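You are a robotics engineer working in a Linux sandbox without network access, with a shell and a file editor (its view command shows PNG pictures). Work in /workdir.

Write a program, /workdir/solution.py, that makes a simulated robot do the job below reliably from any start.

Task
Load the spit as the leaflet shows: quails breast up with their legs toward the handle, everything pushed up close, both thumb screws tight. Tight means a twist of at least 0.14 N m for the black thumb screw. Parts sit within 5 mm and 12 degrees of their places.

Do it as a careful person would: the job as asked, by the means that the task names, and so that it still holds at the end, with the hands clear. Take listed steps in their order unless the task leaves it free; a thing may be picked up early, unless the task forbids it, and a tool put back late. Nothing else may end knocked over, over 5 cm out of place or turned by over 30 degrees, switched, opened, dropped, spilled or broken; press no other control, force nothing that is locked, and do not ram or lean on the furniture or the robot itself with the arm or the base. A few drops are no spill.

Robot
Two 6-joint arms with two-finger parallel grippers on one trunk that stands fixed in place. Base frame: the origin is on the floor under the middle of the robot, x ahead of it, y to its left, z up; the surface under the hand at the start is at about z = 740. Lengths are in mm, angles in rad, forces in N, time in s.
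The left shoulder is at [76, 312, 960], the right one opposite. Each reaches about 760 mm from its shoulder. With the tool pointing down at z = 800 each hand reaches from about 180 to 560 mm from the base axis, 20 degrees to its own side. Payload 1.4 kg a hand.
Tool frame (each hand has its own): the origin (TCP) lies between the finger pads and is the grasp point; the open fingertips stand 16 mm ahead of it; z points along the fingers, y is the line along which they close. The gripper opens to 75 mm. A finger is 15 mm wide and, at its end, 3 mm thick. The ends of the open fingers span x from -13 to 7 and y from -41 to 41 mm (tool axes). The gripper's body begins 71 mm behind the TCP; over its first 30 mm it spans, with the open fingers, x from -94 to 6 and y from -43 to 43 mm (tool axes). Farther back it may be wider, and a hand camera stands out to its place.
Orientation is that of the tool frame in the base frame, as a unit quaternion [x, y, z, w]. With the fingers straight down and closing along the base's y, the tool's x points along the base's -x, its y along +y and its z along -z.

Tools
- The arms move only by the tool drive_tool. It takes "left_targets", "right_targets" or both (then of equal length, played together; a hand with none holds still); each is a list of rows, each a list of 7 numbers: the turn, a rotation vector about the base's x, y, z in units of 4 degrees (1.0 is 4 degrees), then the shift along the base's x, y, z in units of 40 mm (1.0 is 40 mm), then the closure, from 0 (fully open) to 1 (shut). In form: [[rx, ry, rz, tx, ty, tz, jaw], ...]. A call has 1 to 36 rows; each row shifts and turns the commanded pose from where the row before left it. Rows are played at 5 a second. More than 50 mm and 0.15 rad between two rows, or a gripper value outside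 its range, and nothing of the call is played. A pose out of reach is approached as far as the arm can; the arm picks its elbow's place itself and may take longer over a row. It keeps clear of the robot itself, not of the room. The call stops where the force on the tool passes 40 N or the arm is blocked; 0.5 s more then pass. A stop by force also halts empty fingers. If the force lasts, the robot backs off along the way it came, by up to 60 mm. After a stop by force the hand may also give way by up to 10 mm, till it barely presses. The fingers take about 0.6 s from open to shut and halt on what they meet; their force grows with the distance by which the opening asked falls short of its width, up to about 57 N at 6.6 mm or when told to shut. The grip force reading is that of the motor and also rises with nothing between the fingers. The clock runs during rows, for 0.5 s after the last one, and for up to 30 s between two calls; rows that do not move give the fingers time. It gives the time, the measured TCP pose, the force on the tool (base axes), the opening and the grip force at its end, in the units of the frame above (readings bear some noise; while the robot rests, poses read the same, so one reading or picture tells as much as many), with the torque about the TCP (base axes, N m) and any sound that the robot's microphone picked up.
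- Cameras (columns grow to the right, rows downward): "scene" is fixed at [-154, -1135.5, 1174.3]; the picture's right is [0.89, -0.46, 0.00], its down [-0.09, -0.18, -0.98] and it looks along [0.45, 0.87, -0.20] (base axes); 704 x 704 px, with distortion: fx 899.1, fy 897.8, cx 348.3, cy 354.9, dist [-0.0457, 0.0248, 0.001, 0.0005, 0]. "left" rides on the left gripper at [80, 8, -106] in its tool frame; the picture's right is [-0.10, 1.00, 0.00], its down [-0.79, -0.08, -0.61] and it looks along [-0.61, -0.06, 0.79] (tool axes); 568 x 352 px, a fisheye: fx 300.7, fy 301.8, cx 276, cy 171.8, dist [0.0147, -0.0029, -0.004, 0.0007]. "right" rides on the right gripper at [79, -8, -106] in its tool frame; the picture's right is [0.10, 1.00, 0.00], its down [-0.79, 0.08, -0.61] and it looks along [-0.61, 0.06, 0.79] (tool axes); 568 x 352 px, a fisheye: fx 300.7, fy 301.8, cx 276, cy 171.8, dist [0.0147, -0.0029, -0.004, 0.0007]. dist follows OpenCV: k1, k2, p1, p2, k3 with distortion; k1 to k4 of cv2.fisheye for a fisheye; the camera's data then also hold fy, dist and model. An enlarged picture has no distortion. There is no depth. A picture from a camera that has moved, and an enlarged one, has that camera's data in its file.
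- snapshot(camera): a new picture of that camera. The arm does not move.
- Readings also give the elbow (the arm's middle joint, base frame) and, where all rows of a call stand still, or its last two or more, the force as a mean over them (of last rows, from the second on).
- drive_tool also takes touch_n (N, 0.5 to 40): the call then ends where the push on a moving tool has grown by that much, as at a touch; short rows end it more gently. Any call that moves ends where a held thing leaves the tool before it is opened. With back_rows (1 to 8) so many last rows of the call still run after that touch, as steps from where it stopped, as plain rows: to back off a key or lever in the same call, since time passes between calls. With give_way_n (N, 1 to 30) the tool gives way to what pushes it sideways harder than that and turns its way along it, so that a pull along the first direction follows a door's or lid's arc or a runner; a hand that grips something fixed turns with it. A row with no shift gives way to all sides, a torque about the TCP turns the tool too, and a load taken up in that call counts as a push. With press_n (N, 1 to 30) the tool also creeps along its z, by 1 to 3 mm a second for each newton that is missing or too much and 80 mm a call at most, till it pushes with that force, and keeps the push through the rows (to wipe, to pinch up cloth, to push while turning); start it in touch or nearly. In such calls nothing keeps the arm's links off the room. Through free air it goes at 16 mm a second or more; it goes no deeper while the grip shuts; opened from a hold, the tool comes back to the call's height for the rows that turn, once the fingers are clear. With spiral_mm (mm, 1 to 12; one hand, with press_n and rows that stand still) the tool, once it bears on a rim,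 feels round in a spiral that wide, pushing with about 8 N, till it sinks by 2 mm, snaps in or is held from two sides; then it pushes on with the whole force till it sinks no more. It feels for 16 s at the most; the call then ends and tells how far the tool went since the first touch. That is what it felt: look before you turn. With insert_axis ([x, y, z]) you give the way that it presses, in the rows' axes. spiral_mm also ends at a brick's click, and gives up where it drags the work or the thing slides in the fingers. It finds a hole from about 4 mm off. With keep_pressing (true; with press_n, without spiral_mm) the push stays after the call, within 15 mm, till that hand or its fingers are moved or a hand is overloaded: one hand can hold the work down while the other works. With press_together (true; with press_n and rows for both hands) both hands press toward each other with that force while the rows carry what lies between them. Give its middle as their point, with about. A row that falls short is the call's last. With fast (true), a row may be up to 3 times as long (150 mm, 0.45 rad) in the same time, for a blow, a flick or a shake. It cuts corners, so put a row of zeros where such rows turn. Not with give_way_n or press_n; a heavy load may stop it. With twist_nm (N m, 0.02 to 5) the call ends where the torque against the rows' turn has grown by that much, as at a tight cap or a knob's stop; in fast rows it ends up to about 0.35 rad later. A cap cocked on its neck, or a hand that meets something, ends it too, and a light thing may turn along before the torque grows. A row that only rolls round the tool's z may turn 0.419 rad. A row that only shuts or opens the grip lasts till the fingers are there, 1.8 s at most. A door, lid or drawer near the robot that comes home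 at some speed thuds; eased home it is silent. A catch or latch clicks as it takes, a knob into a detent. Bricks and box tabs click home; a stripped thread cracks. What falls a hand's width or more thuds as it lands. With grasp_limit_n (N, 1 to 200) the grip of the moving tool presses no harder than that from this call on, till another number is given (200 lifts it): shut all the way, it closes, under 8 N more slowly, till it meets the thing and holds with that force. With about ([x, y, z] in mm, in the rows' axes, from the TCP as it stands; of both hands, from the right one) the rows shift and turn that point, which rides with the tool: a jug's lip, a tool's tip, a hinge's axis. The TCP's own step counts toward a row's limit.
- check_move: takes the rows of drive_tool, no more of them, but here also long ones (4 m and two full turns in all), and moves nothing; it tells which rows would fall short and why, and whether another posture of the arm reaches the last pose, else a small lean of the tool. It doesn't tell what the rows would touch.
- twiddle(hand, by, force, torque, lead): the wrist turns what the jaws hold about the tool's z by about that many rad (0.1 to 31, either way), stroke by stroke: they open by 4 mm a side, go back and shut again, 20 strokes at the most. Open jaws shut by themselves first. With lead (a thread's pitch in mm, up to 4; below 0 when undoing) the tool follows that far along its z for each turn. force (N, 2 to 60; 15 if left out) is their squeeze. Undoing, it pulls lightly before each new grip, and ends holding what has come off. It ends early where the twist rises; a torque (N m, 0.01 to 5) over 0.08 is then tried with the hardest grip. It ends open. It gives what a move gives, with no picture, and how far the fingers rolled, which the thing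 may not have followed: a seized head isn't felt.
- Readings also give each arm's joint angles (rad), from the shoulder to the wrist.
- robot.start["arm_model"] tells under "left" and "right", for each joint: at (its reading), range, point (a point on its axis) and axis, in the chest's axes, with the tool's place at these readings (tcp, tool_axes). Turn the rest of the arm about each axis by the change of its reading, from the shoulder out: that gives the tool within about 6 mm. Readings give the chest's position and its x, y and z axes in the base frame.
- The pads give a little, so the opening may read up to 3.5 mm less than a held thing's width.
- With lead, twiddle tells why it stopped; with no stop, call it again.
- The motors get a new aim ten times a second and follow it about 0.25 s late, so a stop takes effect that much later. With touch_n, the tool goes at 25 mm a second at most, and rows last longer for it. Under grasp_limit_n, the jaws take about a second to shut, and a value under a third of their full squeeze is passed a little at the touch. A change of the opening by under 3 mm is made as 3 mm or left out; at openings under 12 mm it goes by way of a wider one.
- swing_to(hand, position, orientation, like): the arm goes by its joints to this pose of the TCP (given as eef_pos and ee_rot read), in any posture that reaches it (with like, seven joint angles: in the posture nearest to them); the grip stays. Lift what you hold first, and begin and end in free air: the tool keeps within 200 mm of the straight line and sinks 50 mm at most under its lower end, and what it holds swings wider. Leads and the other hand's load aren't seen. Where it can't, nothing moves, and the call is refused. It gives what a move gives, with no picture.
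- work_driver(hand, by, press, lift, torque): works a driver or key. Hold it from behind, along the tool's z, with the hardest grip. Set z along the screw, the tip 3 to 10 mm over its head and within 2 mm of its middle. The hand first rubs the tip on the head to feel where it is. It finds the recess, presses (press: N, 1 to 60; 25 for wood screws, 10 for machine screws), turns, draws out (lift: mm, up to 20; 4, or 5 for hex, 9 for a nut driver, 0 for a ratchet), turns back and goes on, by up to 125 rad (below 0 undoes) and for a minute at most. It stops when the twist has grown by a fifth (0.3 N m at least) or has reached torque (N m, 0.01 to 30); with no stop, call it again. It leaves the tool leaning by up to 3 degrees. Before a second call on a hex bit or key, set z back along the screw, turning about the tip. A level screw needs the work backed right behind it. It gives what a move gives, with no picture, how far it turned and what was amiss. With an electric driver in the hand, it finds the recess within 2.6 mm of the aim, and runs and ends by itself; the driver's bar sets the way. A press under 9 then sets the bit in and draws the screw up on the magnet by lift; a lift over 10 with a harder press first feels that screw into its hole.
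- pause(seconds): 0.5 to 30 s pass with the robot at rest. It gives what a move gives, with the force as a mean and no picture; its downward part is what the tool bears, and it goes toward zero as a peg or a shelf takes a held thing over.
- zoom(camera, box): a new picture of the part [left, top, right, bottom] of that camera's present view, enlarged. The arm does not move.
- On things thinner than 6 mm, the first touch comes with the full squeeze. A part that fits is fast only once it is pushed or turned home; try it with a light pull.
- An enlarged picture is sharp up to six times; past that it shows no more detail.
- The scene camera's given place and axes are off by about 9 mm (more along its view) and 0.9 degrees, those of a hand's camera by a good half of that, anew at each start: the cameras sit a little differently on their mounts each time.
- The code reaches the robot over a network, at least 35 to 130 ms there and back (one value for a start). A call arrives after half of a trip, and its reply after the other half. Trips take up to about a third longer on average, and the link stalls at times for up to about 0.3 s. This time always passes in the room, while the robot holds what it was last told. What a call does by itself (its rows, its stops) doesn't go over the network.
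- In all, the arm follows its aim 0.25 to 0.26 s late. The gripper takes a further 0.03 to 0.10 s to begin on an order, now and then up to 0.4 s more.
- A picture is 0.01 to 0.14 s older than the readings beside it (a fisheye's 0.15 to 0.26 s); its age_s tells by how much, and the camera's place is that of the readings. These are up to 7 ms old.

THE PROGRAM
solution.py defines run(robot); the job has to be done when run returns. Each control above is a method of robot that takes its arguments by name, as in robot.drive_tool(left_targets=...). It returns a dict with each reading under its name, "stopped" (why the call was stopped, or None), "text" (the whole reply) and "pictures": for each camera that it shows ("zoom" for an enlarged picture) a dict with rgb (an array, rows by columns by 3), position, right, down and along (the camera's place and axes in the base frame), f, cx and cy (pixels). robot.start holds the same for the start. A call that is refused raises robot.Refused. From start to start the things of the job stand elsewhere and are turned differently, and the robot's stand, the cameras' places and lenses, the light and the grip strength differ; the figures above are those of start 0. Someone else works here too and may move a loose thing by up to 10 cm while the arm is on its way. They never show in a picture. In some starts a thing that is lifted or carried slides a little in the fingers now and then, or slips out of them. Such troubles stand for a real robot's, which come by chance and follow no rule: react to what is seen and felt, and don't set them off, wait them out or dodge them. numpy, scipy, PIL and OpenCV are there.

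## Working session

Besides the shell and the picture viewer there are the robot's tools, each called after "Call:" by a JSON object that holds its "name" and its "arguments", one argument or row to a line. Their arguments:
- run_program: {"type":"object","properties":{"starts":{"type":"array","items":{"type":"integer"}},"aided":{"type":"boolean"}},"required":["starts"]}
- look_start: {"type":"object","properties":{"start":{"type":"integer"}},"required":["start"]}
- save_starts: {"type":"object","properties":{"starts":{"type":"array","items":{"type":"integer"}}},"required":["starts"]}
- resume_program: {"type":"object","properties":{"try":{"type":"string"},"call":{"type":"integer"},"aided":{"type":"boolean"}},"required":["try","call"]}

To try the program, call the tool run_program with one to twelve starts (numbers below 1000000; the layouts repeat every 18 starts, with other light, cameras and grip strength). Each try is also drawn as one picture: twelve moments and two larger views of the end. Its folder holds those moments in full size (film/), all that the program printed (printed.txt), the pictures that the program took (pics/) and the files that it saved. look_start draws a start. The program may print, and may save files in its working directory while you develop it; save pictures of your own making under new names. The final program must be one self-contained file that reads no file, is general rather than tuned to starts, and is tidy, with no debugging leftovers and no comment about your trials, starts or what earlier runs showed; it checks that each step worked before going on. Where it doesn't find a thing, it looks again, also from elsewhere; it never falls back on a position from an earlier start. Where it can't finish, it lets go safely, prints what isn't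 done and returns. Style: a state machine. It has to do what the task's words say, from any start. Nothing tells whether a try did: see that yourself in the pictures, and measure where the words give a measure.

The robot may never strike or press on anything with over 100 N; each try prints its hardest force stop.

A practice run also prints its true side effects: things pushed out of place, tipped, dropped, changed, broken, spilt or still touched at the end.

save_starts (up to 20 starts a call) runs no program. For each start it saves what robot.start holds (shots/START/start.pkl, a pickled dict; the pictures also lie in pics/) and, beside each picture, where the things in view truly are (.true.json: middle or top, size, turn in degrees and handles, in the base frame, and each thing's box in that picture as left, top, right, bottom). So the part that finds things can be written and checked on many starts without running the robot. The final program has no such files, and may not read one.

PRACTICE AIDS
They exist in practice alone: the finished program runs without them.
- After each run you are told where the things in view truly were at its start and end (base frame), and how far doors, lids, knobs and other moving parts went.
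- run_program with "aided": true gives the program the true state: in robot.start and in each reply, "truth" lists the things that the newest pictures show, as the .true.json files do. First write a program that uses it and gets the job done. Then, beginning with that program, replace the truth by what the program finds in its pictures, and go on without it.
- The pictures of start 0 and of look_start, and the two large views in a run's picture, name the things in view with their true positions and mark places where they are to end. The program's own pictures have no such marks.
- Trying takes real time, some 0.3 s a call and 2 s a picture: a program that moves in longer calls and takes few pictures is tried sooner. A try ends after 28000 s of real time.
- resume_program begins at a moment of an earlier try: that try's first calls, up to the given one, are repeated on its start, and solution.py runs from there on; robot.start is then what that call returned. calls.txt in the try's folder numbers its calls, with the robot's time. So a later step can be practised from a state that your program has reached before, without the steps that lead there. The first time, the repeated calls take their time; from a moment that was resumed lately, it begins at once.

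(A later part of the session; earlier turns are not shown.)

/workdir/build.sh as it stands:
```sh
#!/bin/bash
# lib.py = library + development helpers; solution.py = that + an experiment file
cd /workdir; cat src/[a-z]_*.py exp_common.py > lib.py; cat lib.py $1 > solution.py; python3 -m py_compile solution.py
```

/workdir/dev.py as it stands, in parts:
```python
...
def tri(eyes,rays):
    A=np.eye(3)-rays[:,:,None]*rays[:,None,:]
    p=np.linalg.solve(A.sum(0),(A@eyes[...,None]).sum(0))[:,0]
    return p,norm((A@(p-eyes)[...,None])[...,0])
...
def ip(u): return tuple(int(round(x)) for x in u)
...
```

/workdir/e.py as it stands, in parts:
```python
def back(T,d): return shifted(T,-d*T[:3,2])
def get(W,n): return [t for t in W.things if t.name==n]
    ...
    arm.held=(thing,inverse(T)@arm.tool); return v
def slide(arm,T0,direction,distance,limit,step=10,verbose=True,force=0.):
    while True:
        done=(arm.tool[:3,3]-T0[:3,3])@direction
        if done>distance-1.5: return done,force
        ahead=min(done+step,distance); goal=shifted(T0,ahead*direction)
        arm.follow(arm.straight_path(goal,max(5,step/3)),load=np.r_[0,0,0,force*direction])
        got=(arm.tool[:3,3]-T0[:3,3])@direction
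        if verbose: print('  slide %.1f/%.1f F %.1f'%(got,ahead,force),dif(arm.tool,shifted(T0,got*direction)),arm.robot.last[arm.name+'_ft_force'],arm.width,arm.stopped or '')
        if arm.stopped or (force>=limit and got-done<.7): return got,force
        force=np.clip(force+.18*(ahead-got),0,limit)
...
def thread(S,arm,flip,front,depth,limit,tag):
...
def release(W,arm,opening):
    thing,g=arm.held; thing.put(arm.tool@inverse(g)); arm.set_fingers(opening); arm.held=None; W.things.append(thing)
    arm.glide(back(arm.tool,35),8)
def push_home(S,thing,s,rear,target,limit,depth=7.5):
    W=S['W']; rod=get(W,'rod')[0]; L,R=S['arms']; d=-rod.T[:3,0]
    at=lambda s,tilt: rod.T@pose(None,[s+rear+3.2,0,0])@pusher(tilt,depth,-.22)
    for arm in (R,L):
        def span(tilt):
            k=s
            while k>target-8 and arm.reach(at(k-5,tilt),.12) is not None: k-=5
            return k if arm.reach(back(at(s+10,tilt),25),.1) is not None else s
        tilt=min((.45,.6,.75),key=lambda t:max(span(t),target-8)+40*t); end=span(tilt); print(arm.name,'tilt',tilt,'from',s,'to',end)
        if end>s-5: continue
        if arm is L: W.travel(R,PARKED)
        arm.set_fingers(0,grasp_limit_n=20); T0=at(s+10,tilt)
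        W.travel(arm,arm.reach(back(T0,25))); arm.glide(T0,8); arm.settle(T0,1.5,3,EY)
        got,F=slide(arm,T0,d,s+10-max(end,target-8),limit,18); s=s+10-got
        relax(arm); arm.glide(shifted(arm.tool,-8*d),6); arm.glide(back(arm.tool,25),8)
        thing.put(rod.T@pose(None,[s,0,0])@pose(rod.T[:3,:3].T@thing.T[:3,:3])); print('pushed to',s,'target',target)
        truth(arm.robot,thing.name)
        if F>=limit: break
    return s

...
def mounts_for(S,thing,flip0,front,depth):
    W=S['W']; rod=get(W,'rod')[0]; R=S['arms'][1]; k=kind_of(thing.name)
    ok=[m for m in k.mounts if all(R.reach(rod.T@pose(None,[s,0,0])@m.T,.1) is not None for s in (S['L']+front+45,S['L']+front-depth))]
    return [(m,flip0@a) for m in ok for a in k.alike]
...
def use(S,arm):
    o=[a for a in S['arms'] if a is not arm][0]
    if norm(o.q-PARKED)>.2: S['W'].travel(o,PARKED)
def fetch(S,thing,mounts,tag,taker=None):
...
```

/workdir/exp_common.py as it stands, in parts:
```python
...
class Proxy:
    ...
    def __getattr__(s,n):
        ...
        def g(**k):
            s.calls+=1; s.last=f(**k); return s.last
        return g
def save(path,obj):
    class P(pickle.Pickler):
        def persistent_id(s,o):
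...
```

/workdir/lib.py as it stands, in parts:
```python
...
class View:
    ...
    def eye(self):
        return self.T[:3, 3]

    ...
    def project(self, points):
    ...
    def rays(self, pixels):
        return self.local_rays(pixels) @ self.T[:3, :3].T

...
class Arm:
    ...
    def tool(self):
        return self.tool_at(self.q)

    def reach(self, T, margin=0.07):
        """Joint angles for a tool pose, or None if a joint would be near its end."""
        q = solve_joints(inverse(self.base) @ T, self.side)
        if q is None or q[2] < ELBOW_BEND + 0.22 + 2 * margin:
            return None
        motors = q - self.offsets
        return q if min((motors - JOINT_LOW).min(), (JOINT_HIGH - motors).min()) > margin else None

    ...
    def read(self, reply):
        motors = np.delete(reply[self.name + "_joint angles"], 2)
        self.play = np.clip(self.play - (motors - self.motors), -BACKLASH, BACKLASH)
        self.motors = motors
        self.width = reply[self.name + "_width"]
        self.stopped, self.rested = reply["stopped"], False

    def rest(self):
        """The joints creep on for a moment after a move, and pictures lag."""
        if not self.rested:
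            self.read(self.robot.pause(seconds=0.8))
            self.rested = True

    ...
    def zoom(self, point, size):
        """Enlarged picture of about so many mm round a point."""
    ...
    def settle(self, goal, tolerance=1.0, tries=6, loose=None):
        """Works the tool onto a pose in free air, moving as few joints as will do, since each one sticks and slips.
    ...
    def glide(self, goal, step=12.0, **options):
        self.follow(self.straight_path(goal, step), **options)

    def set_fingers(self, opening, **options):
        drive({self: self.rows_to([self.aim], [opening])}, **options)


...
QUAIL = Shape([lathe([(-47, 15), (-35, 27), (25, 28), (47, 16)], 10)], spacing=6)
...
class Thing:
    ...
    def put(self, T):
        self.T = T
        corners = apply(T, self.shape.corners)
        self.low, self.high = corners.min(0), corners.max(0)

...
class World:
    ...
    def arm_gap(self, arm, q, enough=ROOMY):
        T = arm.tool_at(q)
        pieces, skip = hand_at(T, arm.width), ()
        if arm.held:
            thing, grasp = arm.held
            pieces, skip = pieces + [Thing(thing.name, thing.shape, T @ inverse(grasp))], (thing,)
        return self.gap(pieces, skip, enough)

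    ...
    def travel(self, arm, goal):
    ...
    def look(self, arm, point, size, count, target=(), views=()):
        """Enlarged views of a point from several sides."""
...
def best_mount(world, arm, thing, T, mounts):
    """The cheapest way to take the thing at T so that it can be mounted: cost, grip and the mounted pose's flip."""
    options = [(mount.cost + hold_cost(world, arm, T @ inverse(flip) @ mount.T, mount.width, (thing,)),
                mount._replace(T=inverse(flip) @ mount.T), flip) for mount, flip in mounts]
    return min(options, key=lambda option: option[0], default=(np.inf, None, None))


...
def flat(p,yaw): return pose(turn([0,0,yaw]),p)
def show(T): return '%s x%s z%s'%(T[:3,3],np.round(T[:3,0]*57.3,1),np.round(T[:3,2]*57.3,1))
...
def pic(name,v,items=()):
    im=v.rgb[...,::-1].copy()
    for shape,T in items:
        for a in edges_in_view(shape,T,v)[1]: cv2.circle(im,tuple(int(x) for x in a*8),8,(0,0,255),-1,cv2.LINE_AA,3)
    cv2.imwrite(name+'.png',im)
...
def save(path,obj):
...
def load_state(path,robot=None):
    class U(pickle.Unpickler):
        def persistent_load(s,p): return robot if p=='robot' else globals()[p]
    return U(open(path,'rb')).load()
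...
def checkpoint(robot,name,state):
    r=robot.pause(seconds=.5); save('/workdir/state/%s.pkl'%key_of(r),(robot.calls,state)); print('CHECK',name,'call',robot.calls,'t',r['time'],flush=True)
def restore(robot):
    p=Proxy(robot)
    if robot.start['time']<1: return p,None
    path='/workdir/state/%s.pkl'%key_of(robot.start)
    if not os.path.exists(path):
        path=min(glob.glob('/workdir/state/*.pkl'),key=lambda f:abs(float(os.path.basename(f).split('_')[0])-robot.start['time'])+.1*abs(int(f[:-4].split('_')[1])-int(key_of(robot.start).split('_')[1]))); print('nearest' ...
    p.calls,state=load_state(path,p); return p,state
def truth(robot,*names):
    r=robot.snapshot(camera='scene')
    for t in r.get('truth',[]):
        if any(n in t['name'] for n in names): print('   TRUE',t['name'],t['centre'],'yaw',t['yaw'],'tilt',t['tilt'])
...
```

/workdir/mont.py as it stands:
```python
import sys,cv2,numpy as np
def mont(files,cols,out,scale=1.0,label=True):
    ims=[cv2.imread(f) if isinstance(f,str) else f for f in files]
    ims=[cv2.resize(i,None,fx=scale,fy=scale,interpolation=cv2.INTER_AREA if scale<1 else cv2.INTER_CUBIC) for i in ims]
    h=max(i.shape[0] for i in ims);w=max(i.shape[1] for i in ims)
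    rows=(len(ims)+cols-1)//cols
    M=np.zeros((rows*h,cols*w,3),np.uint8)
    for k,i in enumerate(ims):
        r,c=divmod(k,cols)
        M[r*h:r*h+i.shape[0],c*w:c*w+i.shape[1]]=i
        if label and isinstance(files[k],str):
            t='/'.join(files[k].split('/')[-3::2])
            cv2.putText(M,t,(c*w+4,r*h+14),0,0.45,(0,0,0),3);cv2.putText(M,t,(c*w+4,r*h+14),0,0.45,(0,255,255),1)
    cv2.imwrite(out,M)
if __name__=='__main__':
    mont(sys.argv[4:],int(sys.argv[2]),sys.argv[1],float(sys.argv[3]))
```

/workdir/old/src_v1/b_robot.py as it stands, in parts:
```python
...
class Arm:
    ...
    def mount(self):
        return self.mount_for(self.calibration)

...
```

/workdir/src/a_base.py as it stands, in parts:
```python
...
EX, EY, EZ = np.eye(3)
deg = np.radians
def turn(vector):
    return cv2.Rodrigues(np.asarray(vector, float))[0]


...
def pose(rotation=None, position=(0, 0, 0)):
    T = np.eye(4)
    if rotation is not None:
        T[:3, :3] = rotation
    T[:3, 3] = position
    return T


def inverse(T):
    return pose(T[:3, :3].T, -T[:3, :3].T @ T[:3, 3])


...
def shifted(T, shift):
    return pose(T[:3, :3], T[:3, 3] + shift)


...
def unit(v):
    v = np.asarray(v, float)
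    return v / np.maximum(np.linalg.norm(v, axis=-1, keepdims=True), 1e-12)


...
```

View /workdir/v/a.png

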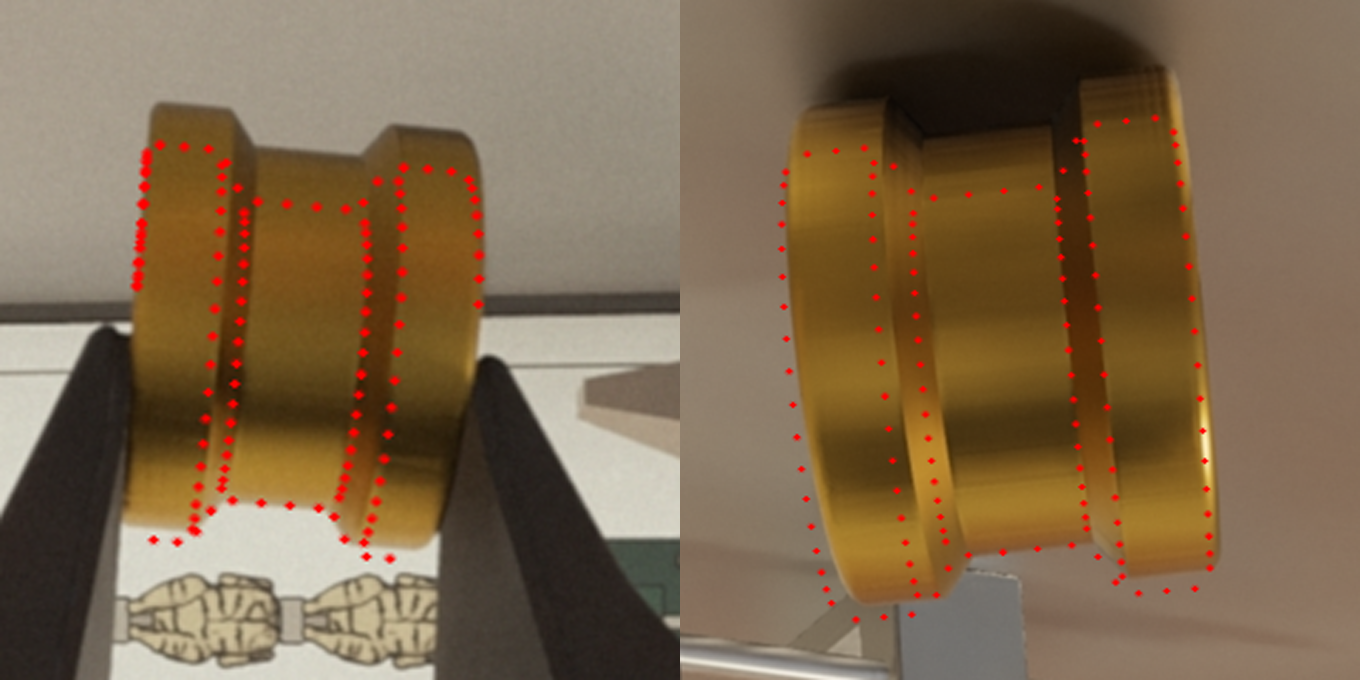

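```bash
cd /workdir; sed -i 's/^BEARING = .*/BEARING = Shape([lathe([(-11.8, 16), (-6, 16), (-4, 13.5), (4, 13.5), (6, 16), (11.8, 16)], 24)], hole_rims(11.8, 6.5))/' src/d_shapes.py
sed -i "s/def slide(arm,T0,direction,distance,limit,step=10,verbose=True/def slide(arm,T0,direction,distance,limit,step=10,verbose=False/; s/if arm.stopped or (force>=limit and got-done<.7): return got,force/if arm.stopped or (force>=limit and got-done<.7): print('  blocked',got,force,arm.stopped); return got,force/" skills_dev.py
cat > exp6.py <<'E'
def run(robot):
    robot,S=restore(robot); L,R=S['arms']; W=S['W']
    e=get(W,'end')[0]
    f=fetch(S,e,mounts_for(S,e,np.eye(4),11,50),'e')
    s=thread(S,R,f,11,50,6,'e3'); release(W,R,40); truth(robot,'end')
    push_home(S,e,s,11,35,6)
    checkpoint(robot,'end home',S)
    q=get(W,'quail')[0]; use(S,R); R.set_fingers(75)
    vs=W.look(R,q.place,125,3,[q]+get(W,'tray'))
    for yaw in np.arange(12)*np.pi/6:
        for tilt in (.0,.5):
            Rm=turn(yaw*EZ)@turn(-tilt*EY)@np.diag([-1.,1,-1]); line=Rm@R.mount[:3,:3]@unit([0,-.2,1]); eye=q.place-line*200
            j=R.reach(pose(Rm,eye-Rm@R.mount[:3,3]),.1)
            if j is not None and W.arm_gap(R,j,12)>=12:
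                try: W.travel(R,j); vs.append(R.zoom(q.place,125))
                except Trouble: pass
    save('quail.pkl',(q.T,vs)); print(len(vs))
E
cat skills_dev.py exp6.py > e.py; ./build.sh e.py
```

```text
(no output)
```

Call:
{"name": "resume_program", "arguments": {
  "try": "015_start8",
  "call": 289,
  "aided": true
}}

```text
start 8: the program ran to its end; ended at 715 s after 135 calls; force stops 0; side effects: none; picture: runs/016_start8/film.png
truly, at the start (base frame, mm): brass spit bearing middle [452.0, 221.0, 755.0], turned -68.0 degrees; end fork middle [330.0, 175.0, 756.0], turned -19.0 degrees; raw quail middle [350.0, -38.0, 771.0], turned -81.0 degrees; double fork middle [463.0, 439.0, 751.0], turned -178.0 degrees; raw quail middle [359.0, -164.0, 771.0], turned -90.0 degrees; double fork middle [534.0, 233.0, 751.0], turned -103.0 degrees; raw quail middle [369.0, -289.0, 771.0], turned -82.0 degrees; end fork middle [464.0, 106.0, 756.0], turned -149.0 degrees; wooden spit handle middle [518.0, -45.0, 753.0], turned 45.0 degrees; black thumb screw middle [392.0, 358.0, 753.0], turned -89.0 degrees; black thumb screw middle [425.0, 310.0, 753.0], turned 173.0 degrees; steel quail tray middle [359.0, -163.0, 747.0], turned -85.0 degrees; thumb screw holder middle [340.0, 415.0, 749.0], turned -90.0 degrees
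truly, at the end (base frame, mm): brass spit bearing middle [540.0, 328.0, 819.0], turned -90.0 degrees; end fork middle [540.0, 287.0, 824.0], turned -90.0 degrees; raw quail middle [350.0, -38.0, 771.0], turned -81.0 degrees; double fork middle [463.0, 439.0, 751.0], turned -178.0 degrees; raw quail middle [359.0, -164.0, 771.0], turned -90.0 degrees; double fork middle [534.0, 233.0, 751.0], turned -103.0 degrees; raw quail middle [369.0, -289.0, 771.0], turned -82.0 degrees; end fork middle [464.0, 106.0, 756.0], turned -149.0 degrees; wooden spit handle middle [518.0, -45.0, 753.0], turned 45.0 degrees; black thumb screw middle [392.0, 358.0, 753.0], turned -89.0 degrees; black thumb screw middle [425.0, 310.0, 753.0], turned 173.0 degrees; steel quail tray middle [359.0, -163.0, 747.0], turned -85.0 degrees; thumb screw holder middle [340.0, 415.0, 749.0], turned -90.0 degrees; leaflet middle [730.0, 11.0, 873.0], turned -78.0 degrees
observe end turn[-0.2  0.6  0.8] shift[-3.1  3.9  3. ] 0.79
mount grip 0.312539274584944 [  0.  -13.9  19.3] x[  0.  -49.1 -29.5] z[  0.   29.5 -49.1]
pregrasp turn[ 0.  -0.1  0.2] shift[-0.5  0.8  0.7] 0.79
at grasp turn[ 0.3 -0.2 -0. ] shift[-0.7  0.4  0.1]
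width 21.6 35.1
in hand turn[ 0.8 -0.4  0.4] shift[-1.3 -0.5 -0.7] 0.73 width 21.6
in hand turn[-1.2  0.3 -0.5] shift[ 0.2 -0.5 -0.2] 0.71 width 21.6
tip turn[ 0.  0. -0.] shift[0.3 0.3 0.7] 0.88
before turn[ 0.  -0.1 -0.1] shift[-0.4 -0.1 -0.3]
   TRUE end fork [540.0, -84.0, 824.0] yaw -89.0 tilt 0
   TRUE end fork [464.0, 106.0, 756.0] yaw -149.0 tilt 0
right tilt 0.75 from 410.0259978600121 to 175.02599786001213
pushed to 174.6012719819633 target 35
   TRUE end fork [539.0, 151.0, 824.0] yaw -93.0 tilt 0
   TRUE end fork [464.0, 106.0, 756.0] yaw -149.0 tilt 0
left tilt 0.45 from 174.6012719819633 to 24.601271981963293
  blocked 152.071881326137 6.0 None
pushed to 32.52939065582629 target 35
   TRUE end fork [540.0, 287.0, 824.0] yaw -90.0 tilt 0
   TRUE end fork [464.0, 106.0, 756.0] yaw -149.0 tilt 0
CHECK end home call 379 t 635.3
14
```

```bash
cd /workdir; cat > t1.py <<'E'
from dev import *
T,vs=load_state('runs/016_start8/quail.pkl')
ims=[]
for v in vs:
    c=cv2.GaussianBlur(v.rgb.astype(np.float32),(0,0),1.2); l=np.log(c+12)
    red=l[...,0]-l[...,1]; yel=l[...,1]-l[...,2]
    ims.append(v.rgb[...,::-1]); 
    ims.append(cv2.applyColorMap(np.clip((red-.6*yel)*1100,0,255).astype(np.uint8),cv2.COLORMAP_TURBO))
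mont.mont(ims,8,'v/a.png',.38)
E
python3 t1.py
```

```text
(no output)
```

View /workdir/v/a.png

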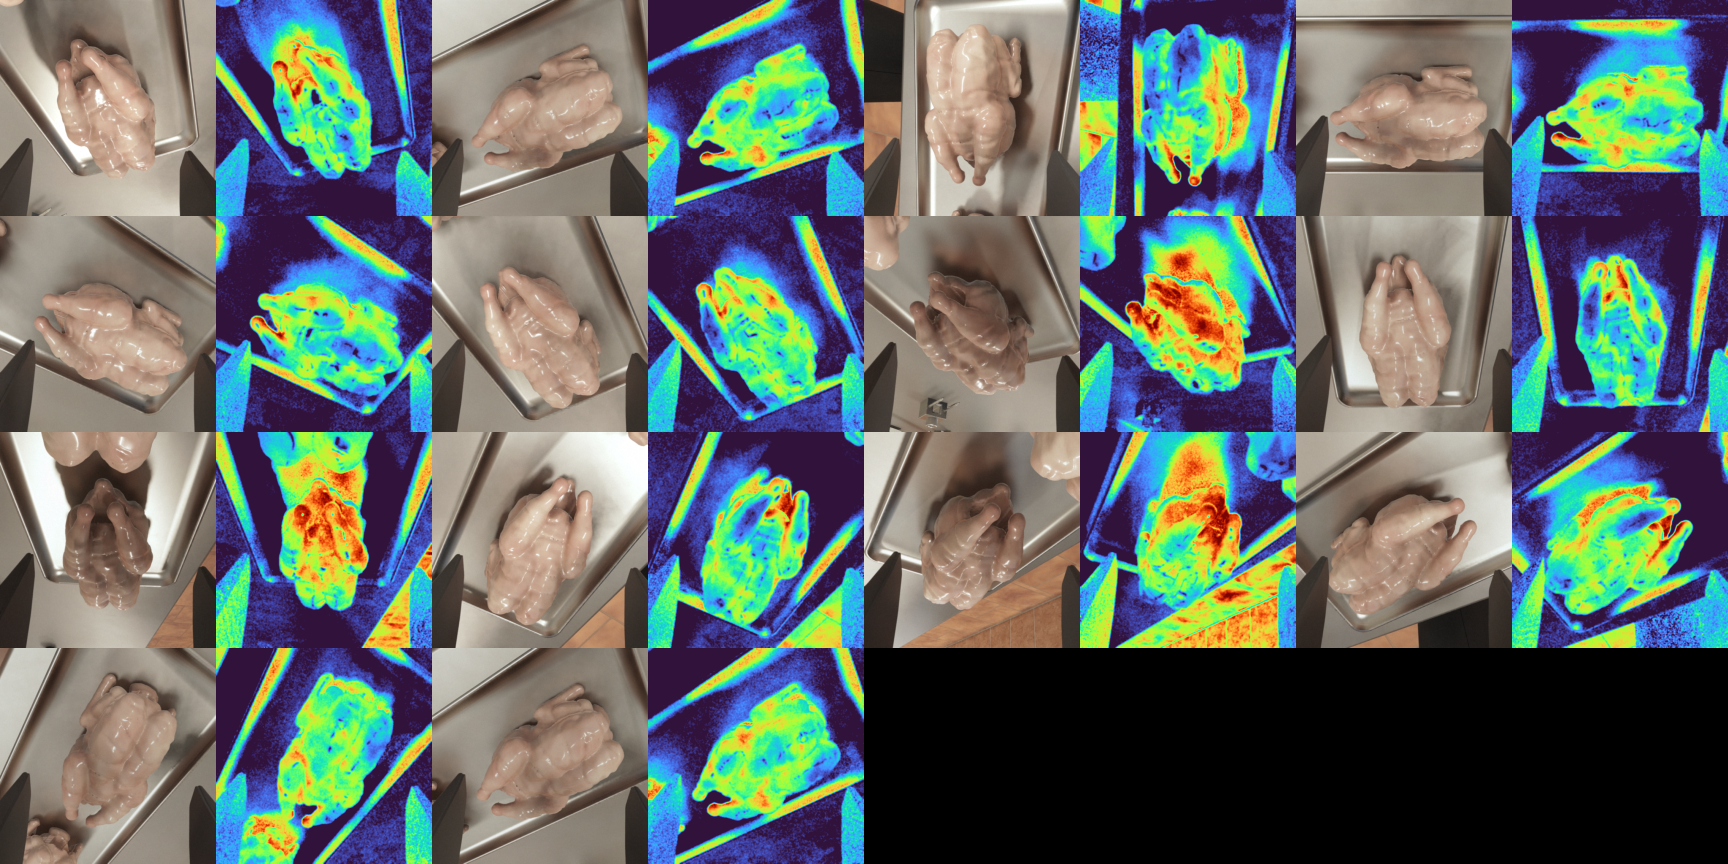

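```bash
cd /workdir; cat > exp6.py <<'E'
def run(robot):
    robot,S=restore(robot); L,R=S['arms']; W=S['W']
    q=get(W,'quail')[0]; q.put(flat([338,-34,769],deg(-80.2))); use(S,R); R.set_fingers(75)
    mounts=mounts_for(S,q,np.eye(4),47,60); print(len(mounts))
    c,g,flip=best_mount(W,R,q,q.T,mounts); print(c,show(g.T))
    goal=q.T@g.T; W.travel(R,R.reach(back(goal,50))); R.settle(back(goal,50),1.5,2); pic('q0',R.zoom(q.place,130),[(QUAIL,q.T)]); R.glide(goal,8); R.settle(goal,1.2,3); pic('q1',R.zoom(q.place,130))
    R.held=(q,inverse(q.T)@R.tool); W.things.remove(q)
    R.set_fingers(0,grasp_limit_n=6); print(R.width,robot.last['right_grip_force']); R.set_fingers(0); print(R.width,robot.last['right_grip_force'])
    pic('q2',R.zoom(q.place,130)); R.glide(shifted(R.tool,40*EZ)); pic('q3',R.zoom(q.place+40*EZ,130)); print(R.width); truth(robot,'quail')
    checkpoint(robot,'quail held',S)
    out=[]; L.set_fingers(75)
    for yaw in (-90,-50,-10,30,70,-130):
        T=flat([400,-60,900],deg(yaw)); j=R.reach(T@R.held[1])
        if j is None: print('no',yaw); continue
        W.travel(R,j); R.rest(); T=R.tool@inverse(R.held[1]); out.append((T,R.zoom(T[:3,3],130)))
        for tilt in (.6,1.0):
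            Rm=turn(-1.2*EZ)@turn(-tilt*EY)@np.diag([-1.,1,-1]); line=Rm@L.mount[:3,:3]@unit([0,-.1,1]); eye=T[:3,3]-line*270
            j=L.reach(pose(Rm,eye-Rm@L.mount[:3,3]),.1)
            if j is None: print('no left',tilt); continue
            W.travel(L,j); out.append((T,L.zoom(T[:3,3],120)))
    save('quail2.pkl',out); truth(robot,'quail')
E
cat skills_dev.py exp6.py > e.py; ./build.sh e.py
```

```text
(no output)
```

Call:
{"name": "resume_program", "arguments": {
  "try": "016_start8",
  "call": 379,
  "aided": true
}}

```text
start 8: the program crashed; ended at 681 s after 33 calls; force stops 0; side effects: none; picture: runs/017_start8/film.png
truly, at the start (base frame, mm): brass spit bearing middle [452.0, 221.0, 755.0], turned -68.0 degrees; end fork middle [330.0, 175.0, 756.0], turned -19.0 degrees; raw quail middle [350.0, -38.0, 771.0], turned -81.0 degrees; double fork middle [463.0, 439.0, 751.0], turned -178.0 degrees; raw quail middle [359.0, -164.0, 771.0], turned -90.0 degrees; double fork middle [534.0, 233.0, 751.0], turned -103.0 degrees; raw quail middle [369.0, -289.0, 771.0], turned -82.0 degrees; end fork middle [464.0, 106.0, 756.0], turned -149.0 degrees; wooden spit handle middle [518.0, -45.0, 753.0], turned 45.0 degrees; black thumb screw middle [392.0, 358.0, 753.0], turned -89.0 degrees; black thumb screw middle [425.0, 310.0, 753.0], turned 173.0 degrees; steel quail tray middle [359.0, -163.0, 747.0], turned -85.0 degrees; thumb screw holder middle [340.0, 415.0, 749.0], turned -90.0 degrees
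truly, at the end (base frame, mm): brass spit bearing middle [540.0, 328.0, 819.0], turned -90.0 degrees; end fork middle [540.0, 287.0, 824.0], turned -90.0 degrees; raw quail middle [350.0, -44.0, 771.0], turned -70.0 degrees; double fork middle [463.0, 439.0, 751.0], turned -178.0 degrees; raw quail middle [359.0, -164.0, 771.0], turned -90.0 degrees; double fork middle [534.0, 233.0, 751.0], turned -103.0 degrees; raw quail middle [370.0, -289.0, 771.0], turned -82.0 degrees; end fork middle [464.0, 106.0, 756.0], turned -149.0 degrees; wooden spit handle middle [518.0, -45.0, 753.0], turned 45.0 degrees; black thumb screw middle [392.0, 358.0, 753.0], turned -89.0 degrees; black thumb screw middle [425.0, 310.0, 753.0], turned 173.0 degrees; steel quail tray middle [359.0, -163.0, 747.0], turned -85.0 degrees; leaflet middle [730.0, 11.0, 873.0], turned -78.0 degrees; thumb screw holder middle [340.0, 415.0, 749.0], turned -90.0 degrees
6
0.4482429580029989 [ 0.  -1.2  5.9] x[57.3  0.   0. ] z[  0.   11.4 -56.2]
55.7 4.9
55.7 4.9
33.3
   TRUE raw quail [354.0, -44.0, 771.0] yaw -71.0 tilt 9
   TRUE raw quail [359.0, -164.0, 771.0] yaw -90.0 tilt 0
   TRUE raw quail [369.0, -289.0, 771.0] yaw -82.0 tilt 0
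   TRUE steel quail tray [359.0, -163.0, 747.0] yaw -85.0 tilt 0
CHECK quail held call 400 t 665.7
Traceback (most recent call last):
  File "solution.py", line 1345, in run
    W.travel(L,j); out.append((T,L.zoom(T[:3,3],120)))
    ~~~~~~~~^^^^^
  File "solution.py", line 993, in travel
    raise Trouble("the %s arm does not get to where it is sent" % arm.name)
<run_path>.Trouble: the left arm does not get to where it is sent
```

```bash
cd /workdir; python3 mont.py v/a.png 4 0.7 runs/017_start8/q*.png; tail -14 runs/017_start8/calls.txt
```

```text
399 664.6 s snapshot
400 665.7 s pause
401 667.0 s drive_tool
402 669.0 s drive_tool
403 669.9 s swing_to
404 670.9 s drive_tool
405 672.3 s pause
406 672.4 s zoom
407 677.1 s drive_tool
408 677.9 s swing_to
409 678.7 s drive_tool
410 679.5 s swing_to
411 680.4 s drive_tool
412 681.2 s swing_to
```

View /workdir/v/a.png

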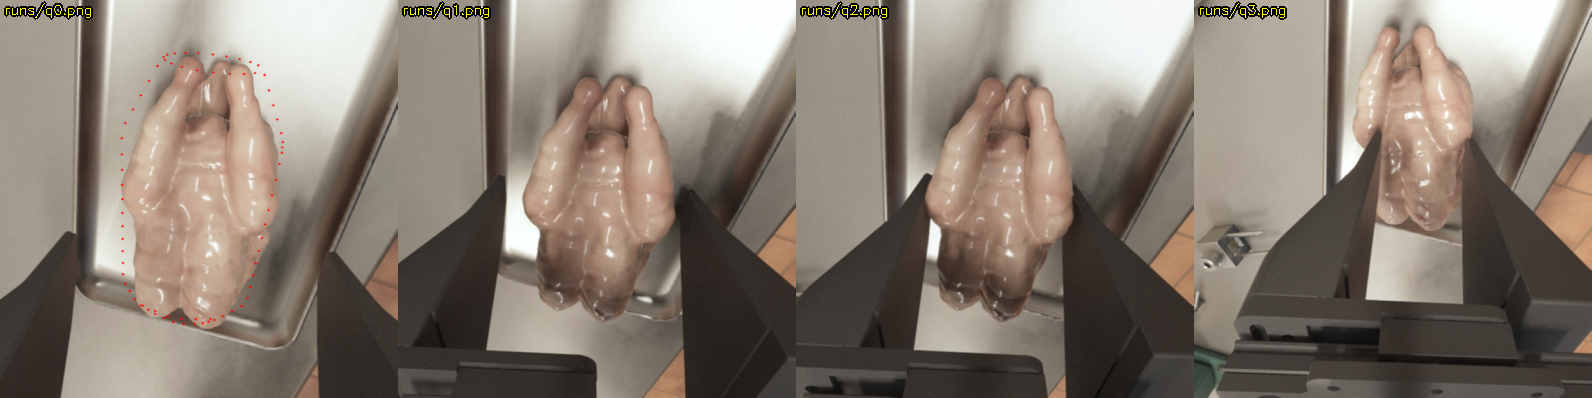

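```bash
cd /workdir; python3 - <<'E'
s=open('exp_common.py').read()
s=s.replace("s.calls+=1; s.last=f(**k); return s.last","""s.calls+=1; s.last=f(**k)
            odd={a:b for a,b in s.last.items() if (a=='stopped' and b) or 'reach' in a or 'sound' in a or 'hear' in a}
            if odd: print('   !! call',s.calls,n,str(odd)[:330],flush=True)
            return s.last""")
open('exp_common.py','w').write(s)
s=open('exp6.py').read()
s=s.replace("goal=q.T@g.T;","goal=shifted(q.T@g.T,-5*EZ+8*EY);").replace("grasp_limit_n=6","grasp_limit_n=20")
open('exp6.py','w').write(s)
E
cat skills_dev.py exp6.py > e.py; ./build.sh e.py
```

```text
(no output)
```

Call:
{"name": "resume_program", "arguments": {
  "try": "016_start8",
  "call": 379,
  "aided": true
}}

```text
start 8: the program crashed; ended at 680 s after 30 calls; force stops 0; side effects: qs quail0 is still touched; picture: runs/018_start8/film.png
truly, at the start (base frame, mm): brass spit bearing middle [452.0, 221.0, 755.0], turned -68.0 degrees; end fork middle [330.0, 175.0, 756.0], turned -19.0 degrees; raw quail middle [350.0, -38.0, 771.0], turned -81.0 degrees; double fork middle [463.0, 439.0, 751.0], turned -178.0 degrees; raw quail middle [359.0, -164.0, 771.0], turned -90.0 degrees; double fork middle [534.0, 233.0, 751.0], turned -103.0 degrees; raw quail middle [369.0, -289.0, 771.0], turned -82.0 degrees; end fork middle [464.0, 106.0, 756.0], turned -149.0 degrees; wooden spit handle middle [518.0, -45.0, 753.0], turned 45.0 degrees; black thumb screw middle [392.0, 358.0, 753.0], turned -89.0 degrees; black thumb screw middle [425.0, 310.0, 753.0], turned 173.0 degrees; steel quail tray middle [359.0, -163.0, 747.0], turned -85.0 degrees; thumb screw holder middle [340.0, 415.0, 749.0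], turned -90.0 degrees
truly, at the end (base frame, mm): brass spit bearing middle [540.0, 328.0, 819.0], turned -90.0 degrees; end fork middle [540.0, 287.0, 824.0], turned -90.0 degrees; raw quail middle [409.0, -63.0, 904.0], turned -93.0 degrees; double fork middle [463.0, 439.0, 751.0], turned -178.0 degrees; raw quail middle [359.0, -164.0, 771.0], turned -90.0 degrees; double fork middle [534.0, 233.0, 751.0], turned -103.0 degrees; raw quail middle [369.0, -289.0, 771.0], turned -82.0 degrees; end fork middle [464.0, 106.0, 756.0], turned -149.0 degrees; wooden spit handle middle [518.0, -45.0, 753.0], turned 45.0 degrees; black thumb screw middle [392.0, 358.0, 753.0], turned -89.0 degrees; black thumb screw middle [425.0, 310.0, 753.0], turned 173.0 degrees; steel quail tray middle [359.0, -163.0, 747.0], turned -85.0 degrees; leaflet middle [730.0, 11.0, 873.0], turned -78.0 degrees; thumb screw holder middle [340.0, 415.0, 749.0], turned -90.0 degrees
6
0.4482429580029989 [ 0.  -1.2  5.9] x[57.3  0.   0. ] z[  0.   11.4 -56.2]
53.5 12.5
52.9 15.9
52.9
   TRUE raw quail [346.0, -43.0, 801.0] yaw -84.0 tilt 1
   TRUE raw quail [359.0, -164.0, 771.0] yaw -90.0 tilt 0
   TRUE raw quail [369.0, -289.0, 771.0] yaw -82.0 tilt 0
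   TRUE steel quail tray [359.0, -163.0, 747.0] yaw -85.0 tilt 0
CHECK quail held call 399 t 666.2
   !! call 404 drive_tool {'left hand out of reach, approached as far as the arm can': 'row 19 (row 19: the arm would meet the other arm; short by 27.0 mm and 0.07 rad)'}
   !! call 406 drive_tool {'left hand out of reach, approached as far as the arm can': 'row 1 (row 1: the arm would meet the other arm; short by 18.0 mm and 0.052 rad)'}
   !! call 408 drive_tool {'left hand out of reach, approached as far as the arm can': 'row 1 (row 1: the arm would meet the other arm; short by 22.0 mm and 0.052 rad)'}
Traceback (most recent call last):
  File "solution.py", line 1348, in run
    W.travel(L,j); out.append((T,L.zoom(T[:3,3],120)))
    ~~~~~~~~^^^^^
  File "solution.py", line 993, in travel
    raise Trouble("the %s arm does not get to where it is sent" % arm.name)
<run_path>.Trouble: the left arm does not get to where it is sent
```

```bash
cd /workdir; cat > exp6.py <<'E'
def run(robot):
    robot,S=restore(robot); L,R=S['arms']; W=S['W']
    out=[]; L.set_fingers(75); tr=[]
    for yaw,pitch in ((-90,0),(-90,.6),(-50,0),(-10,0),(20,0),(-130,0),(-90,-.6)):
        T=flat([400,-120,900],deg(yaw))@pose(turn(pitch*EY)); j=R.reach(T@R.held[1])
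        if j is None: print('no',yaw); continue
        W.travel(R,j); R.rest(); T=R.tool@inverse(R.held[1]); out.append((T,R.zoom(T[:3,3],130)))
        for tilt in (.55,.8):
            Rm=turn(-1.35*EZ)@turn(-tilt*EY)@np.diag([-1.,1,-1]); line=Rm@L.mount[:3,:3]@unit([0,-.1,1]); eye=T[:3,3]-line*400
            j=L.reach(pose(Rm,eye-Rm@L.mount[:3,3]),.1)
            if j is None: print('no left',tilt); continue
            try: W.travel(L,j); out.append((T,L.zoom(T[:3,3],115)))
            except Trouble as e: print(e)
    save('quail2.pkl',out); truth(robot,'quail')
    mont=[cv2.resize(v.rgb[...,::-1],(330,330)) for T,v in out]; mont+=[mont[0]*0]*(-len(mont)%6)
    cv2.imwrite('m.png',np.vstack([np.hstack(mont[i:i+6]) for i in range(0,len(mont),6)]))
E
cat skills_dev.py exp6.py > e.py; ./build.sh e.py
```

```text
(no output)
```

Call:
{"name": "resume_program", "arguments": {
  "try": "018_start8",
  "call": 399,
  "aided": true
}}

```text
start 8: the program ran to its end; ended at 731 s after 47 calls; force stops 0; side effects: qs quail0 is still touched; picture: runs/019_start8/film.png
truly, at the start (base frame, mm): brass spit bearing middle [452.0, 221.0, 755.0], turned -68.0 degrees; end fork middle [330.0, 175.0, 756.0], turned -19.0 degrees; raw quail middle [350.0, -38.0, 771.0], turned -81.0 degrees; double fork middle [463.0, 439.0, 751.0], turned -178.0 degrees; raw quail middle [359.0, -164.0, 771.0], turned -90.0 degrees; double fork middle [534.0, 233.0, 751.0], turned -103.0 degrees; raw quail middle [369.0, -289.0, 771.0], turned -82.0 degrees; end fork middle [464.0, 106.0, 756.0], turned -149.0 degrees; wooden spit handle middle [518.0, -45.0, 753.0], turned 45.0 degrees; black thumb screw middle [392.0, 358.0, 753.0], turned -89.0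 degrees; black thumb screw middle [425.0, 310.0, 753.0], turned 173.0 degrees; steel quail tray middle [359.0, -163.0, 747.0], turned -85.0 degrees; thumb screw holder middle [340.0, 415.0, 749.0], turned -90.0 degrees
truly, at the end (base frame, mm): brass spit bearing middle [540.0, 328.0, 819.0], turned -90.0 degrees; end fork middle [540.0, 287.0, 824.0], turned -90.0 degrees; raw quail middle [412.0, -124.0, 902.0], turned -95.0 degrees; double fork middle [463.0, 439.0, 751.0], turned -178.0 degrees; raw quail middle [359.0, -164.0, 771.0], turned -90.0 degrees; double fork middle [534.0, 233.0, 751.0], turned -103.0 degrees; raw quail middle [369.0, -289.0, 771.0], turned -82.0 degrees; end fork middle [464.0, 106.0, 756.0], turned -149.0 degrees; wooden spit handle middle [518.0, -45.0, 753.0], turned 45.0 degrees; black thumb screw middle [392.0, 358.0, 753.0], turned -89.0 degrees; black thumb screw middle [425.0, 310.0, 753.0], turned 173.0 degrees; steel quail tray middle [359.0, -163.0, 747.0], turned -85.0 degrees; leaflet middle [730.0, 11.0, 873.0], turned -78.0 degrees; thumb screw holder middle [340.0, 415.0, 749.0], turned -90.0 degrees
no -10
no 20
   TRUE raw quail [412.0, -124.0, 902.0] yaw -95.0 tilt 32
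   TRUE raw quail [359.0, -164.0, 771.0] yaw -90.0 tilt 0
   TRUE raw quail [369.0, -289.0, 771.0] yaw -82.0 tilt 0
   TRUE steel quail tray [359.0, -163.0, 747.0] yaw -85.0 tilt 0
```

View /workdir/runs/019_start8/m.png

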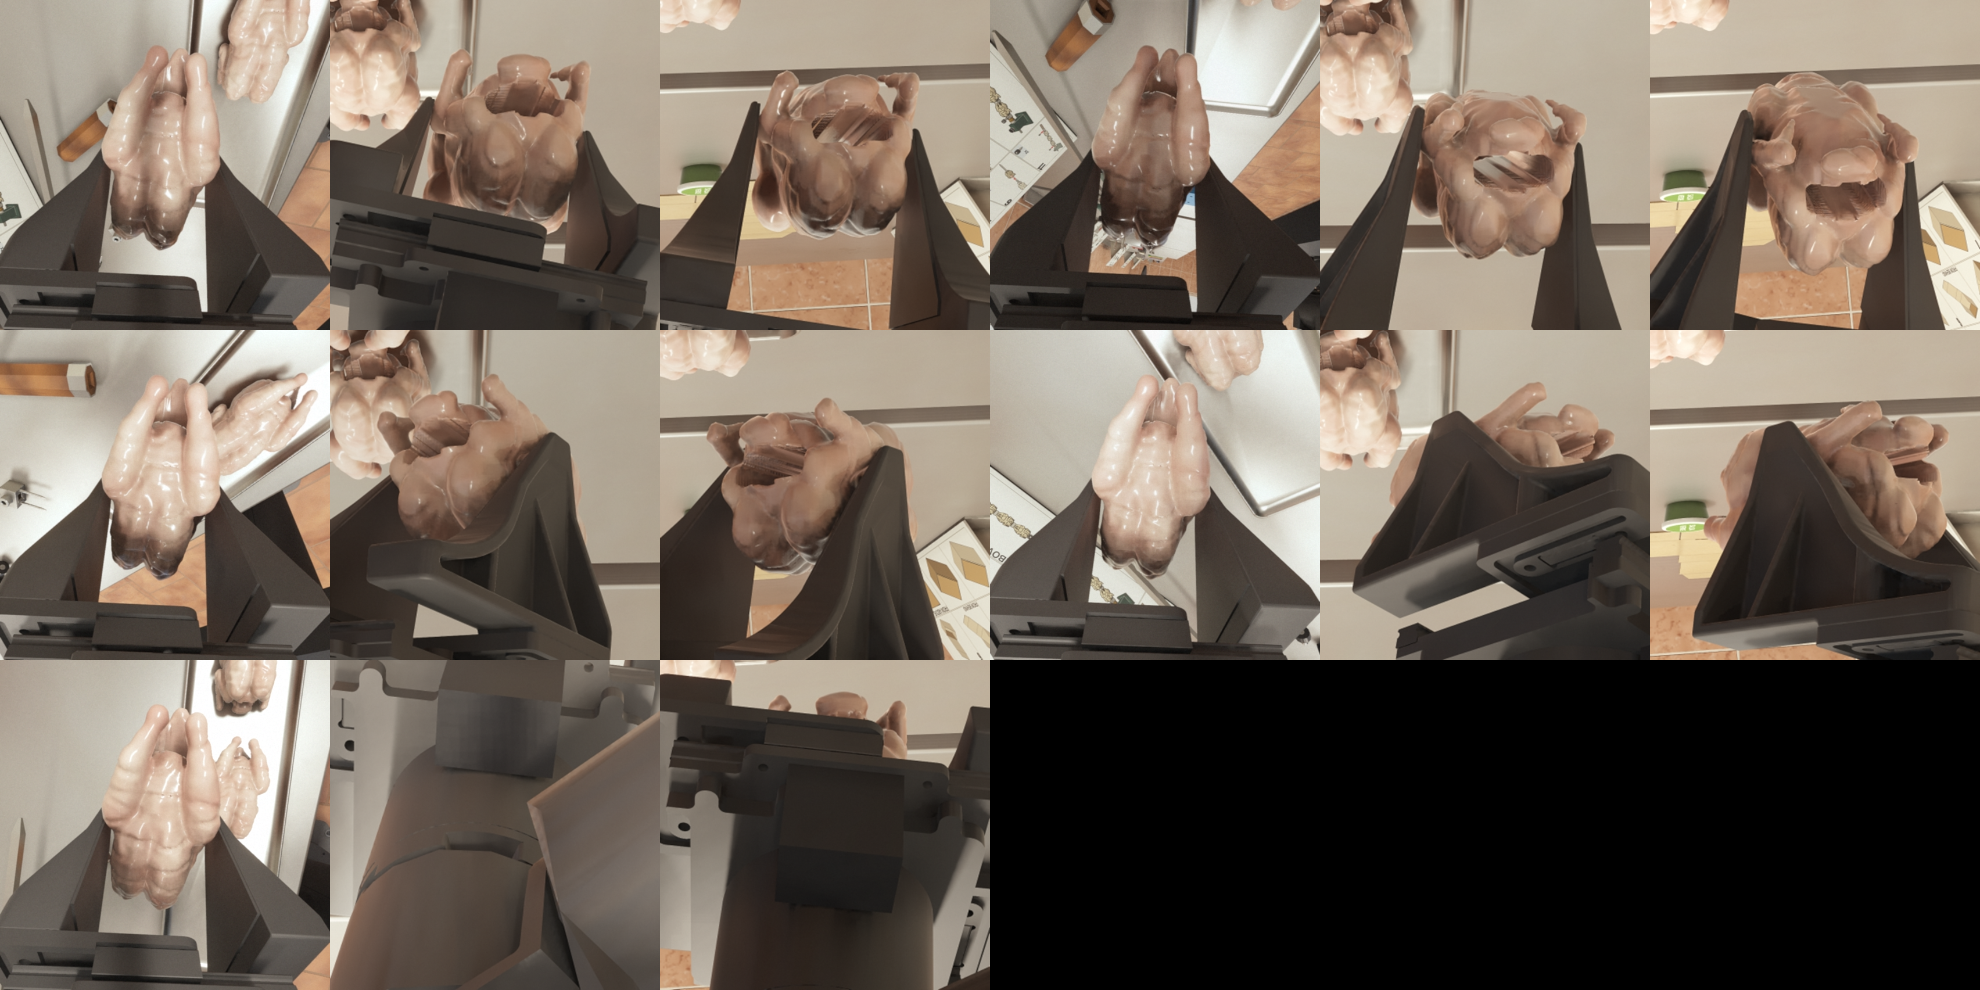

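```bash
cd /workdir; cat > t1.py <<'E'
from dev import *
out=load_state('runs/019_start8/quail2.pkl')
for T,v in out: v.T=inverse(T)@v.T
pts={'a':{1:(487-330,103),2:(812-660,127),4:(1474-1320,172),5:(1807-1650,202),7:(432-330,440-330),8:(735-660,468-330)},
'b':{1:(559-330,104),2:(888-660,131),4:(1555-1320,170),5:(1885-1650,193),7:(472-330,425-330),8:(805-660,455-330)}}
for k,d in pts.items():
    e=np.array([out[i][1].eye for i in d]); r=np.array([out[i][1].rays(np.array(u)*568/330) for i,u in d.items()])
    print(k,*tri(e,r))
ims=[]
for i in (2,4,5,8,0,6):
    v=out[i][1]; im=v.rgb[...,::-1].copy(); print(i,v.eye)
    for y in (-13,0,13):
        for x in range(-45,50,5): cv2.circle(im,ip(v.project([x,y,-5])),2,(0,255,0) if x>-45 else (0,0,255),-1)
    ims.append(im)
mont.mont(ims,3,'v/a.png',1)
E
python3 t1.py
```

```text
a [-37.7  -8.1  -5.8] [0.6 1.4 2.3 2.5 7.3 3.1]
b [-38.6  16.1  -5.4] [0.7 1.7 1.  0.4 1.  0.7]
2 [-383.   -63.1   75.3]
4 [-391.7  -60.2  -53.2]
5 [-365.7  -67.6 -147.1]
8 [-340.1  195.9   79.1]
0 [ 66.4 -10.6 104.6]
6 [ 66.4 -10.6 104.6]
```

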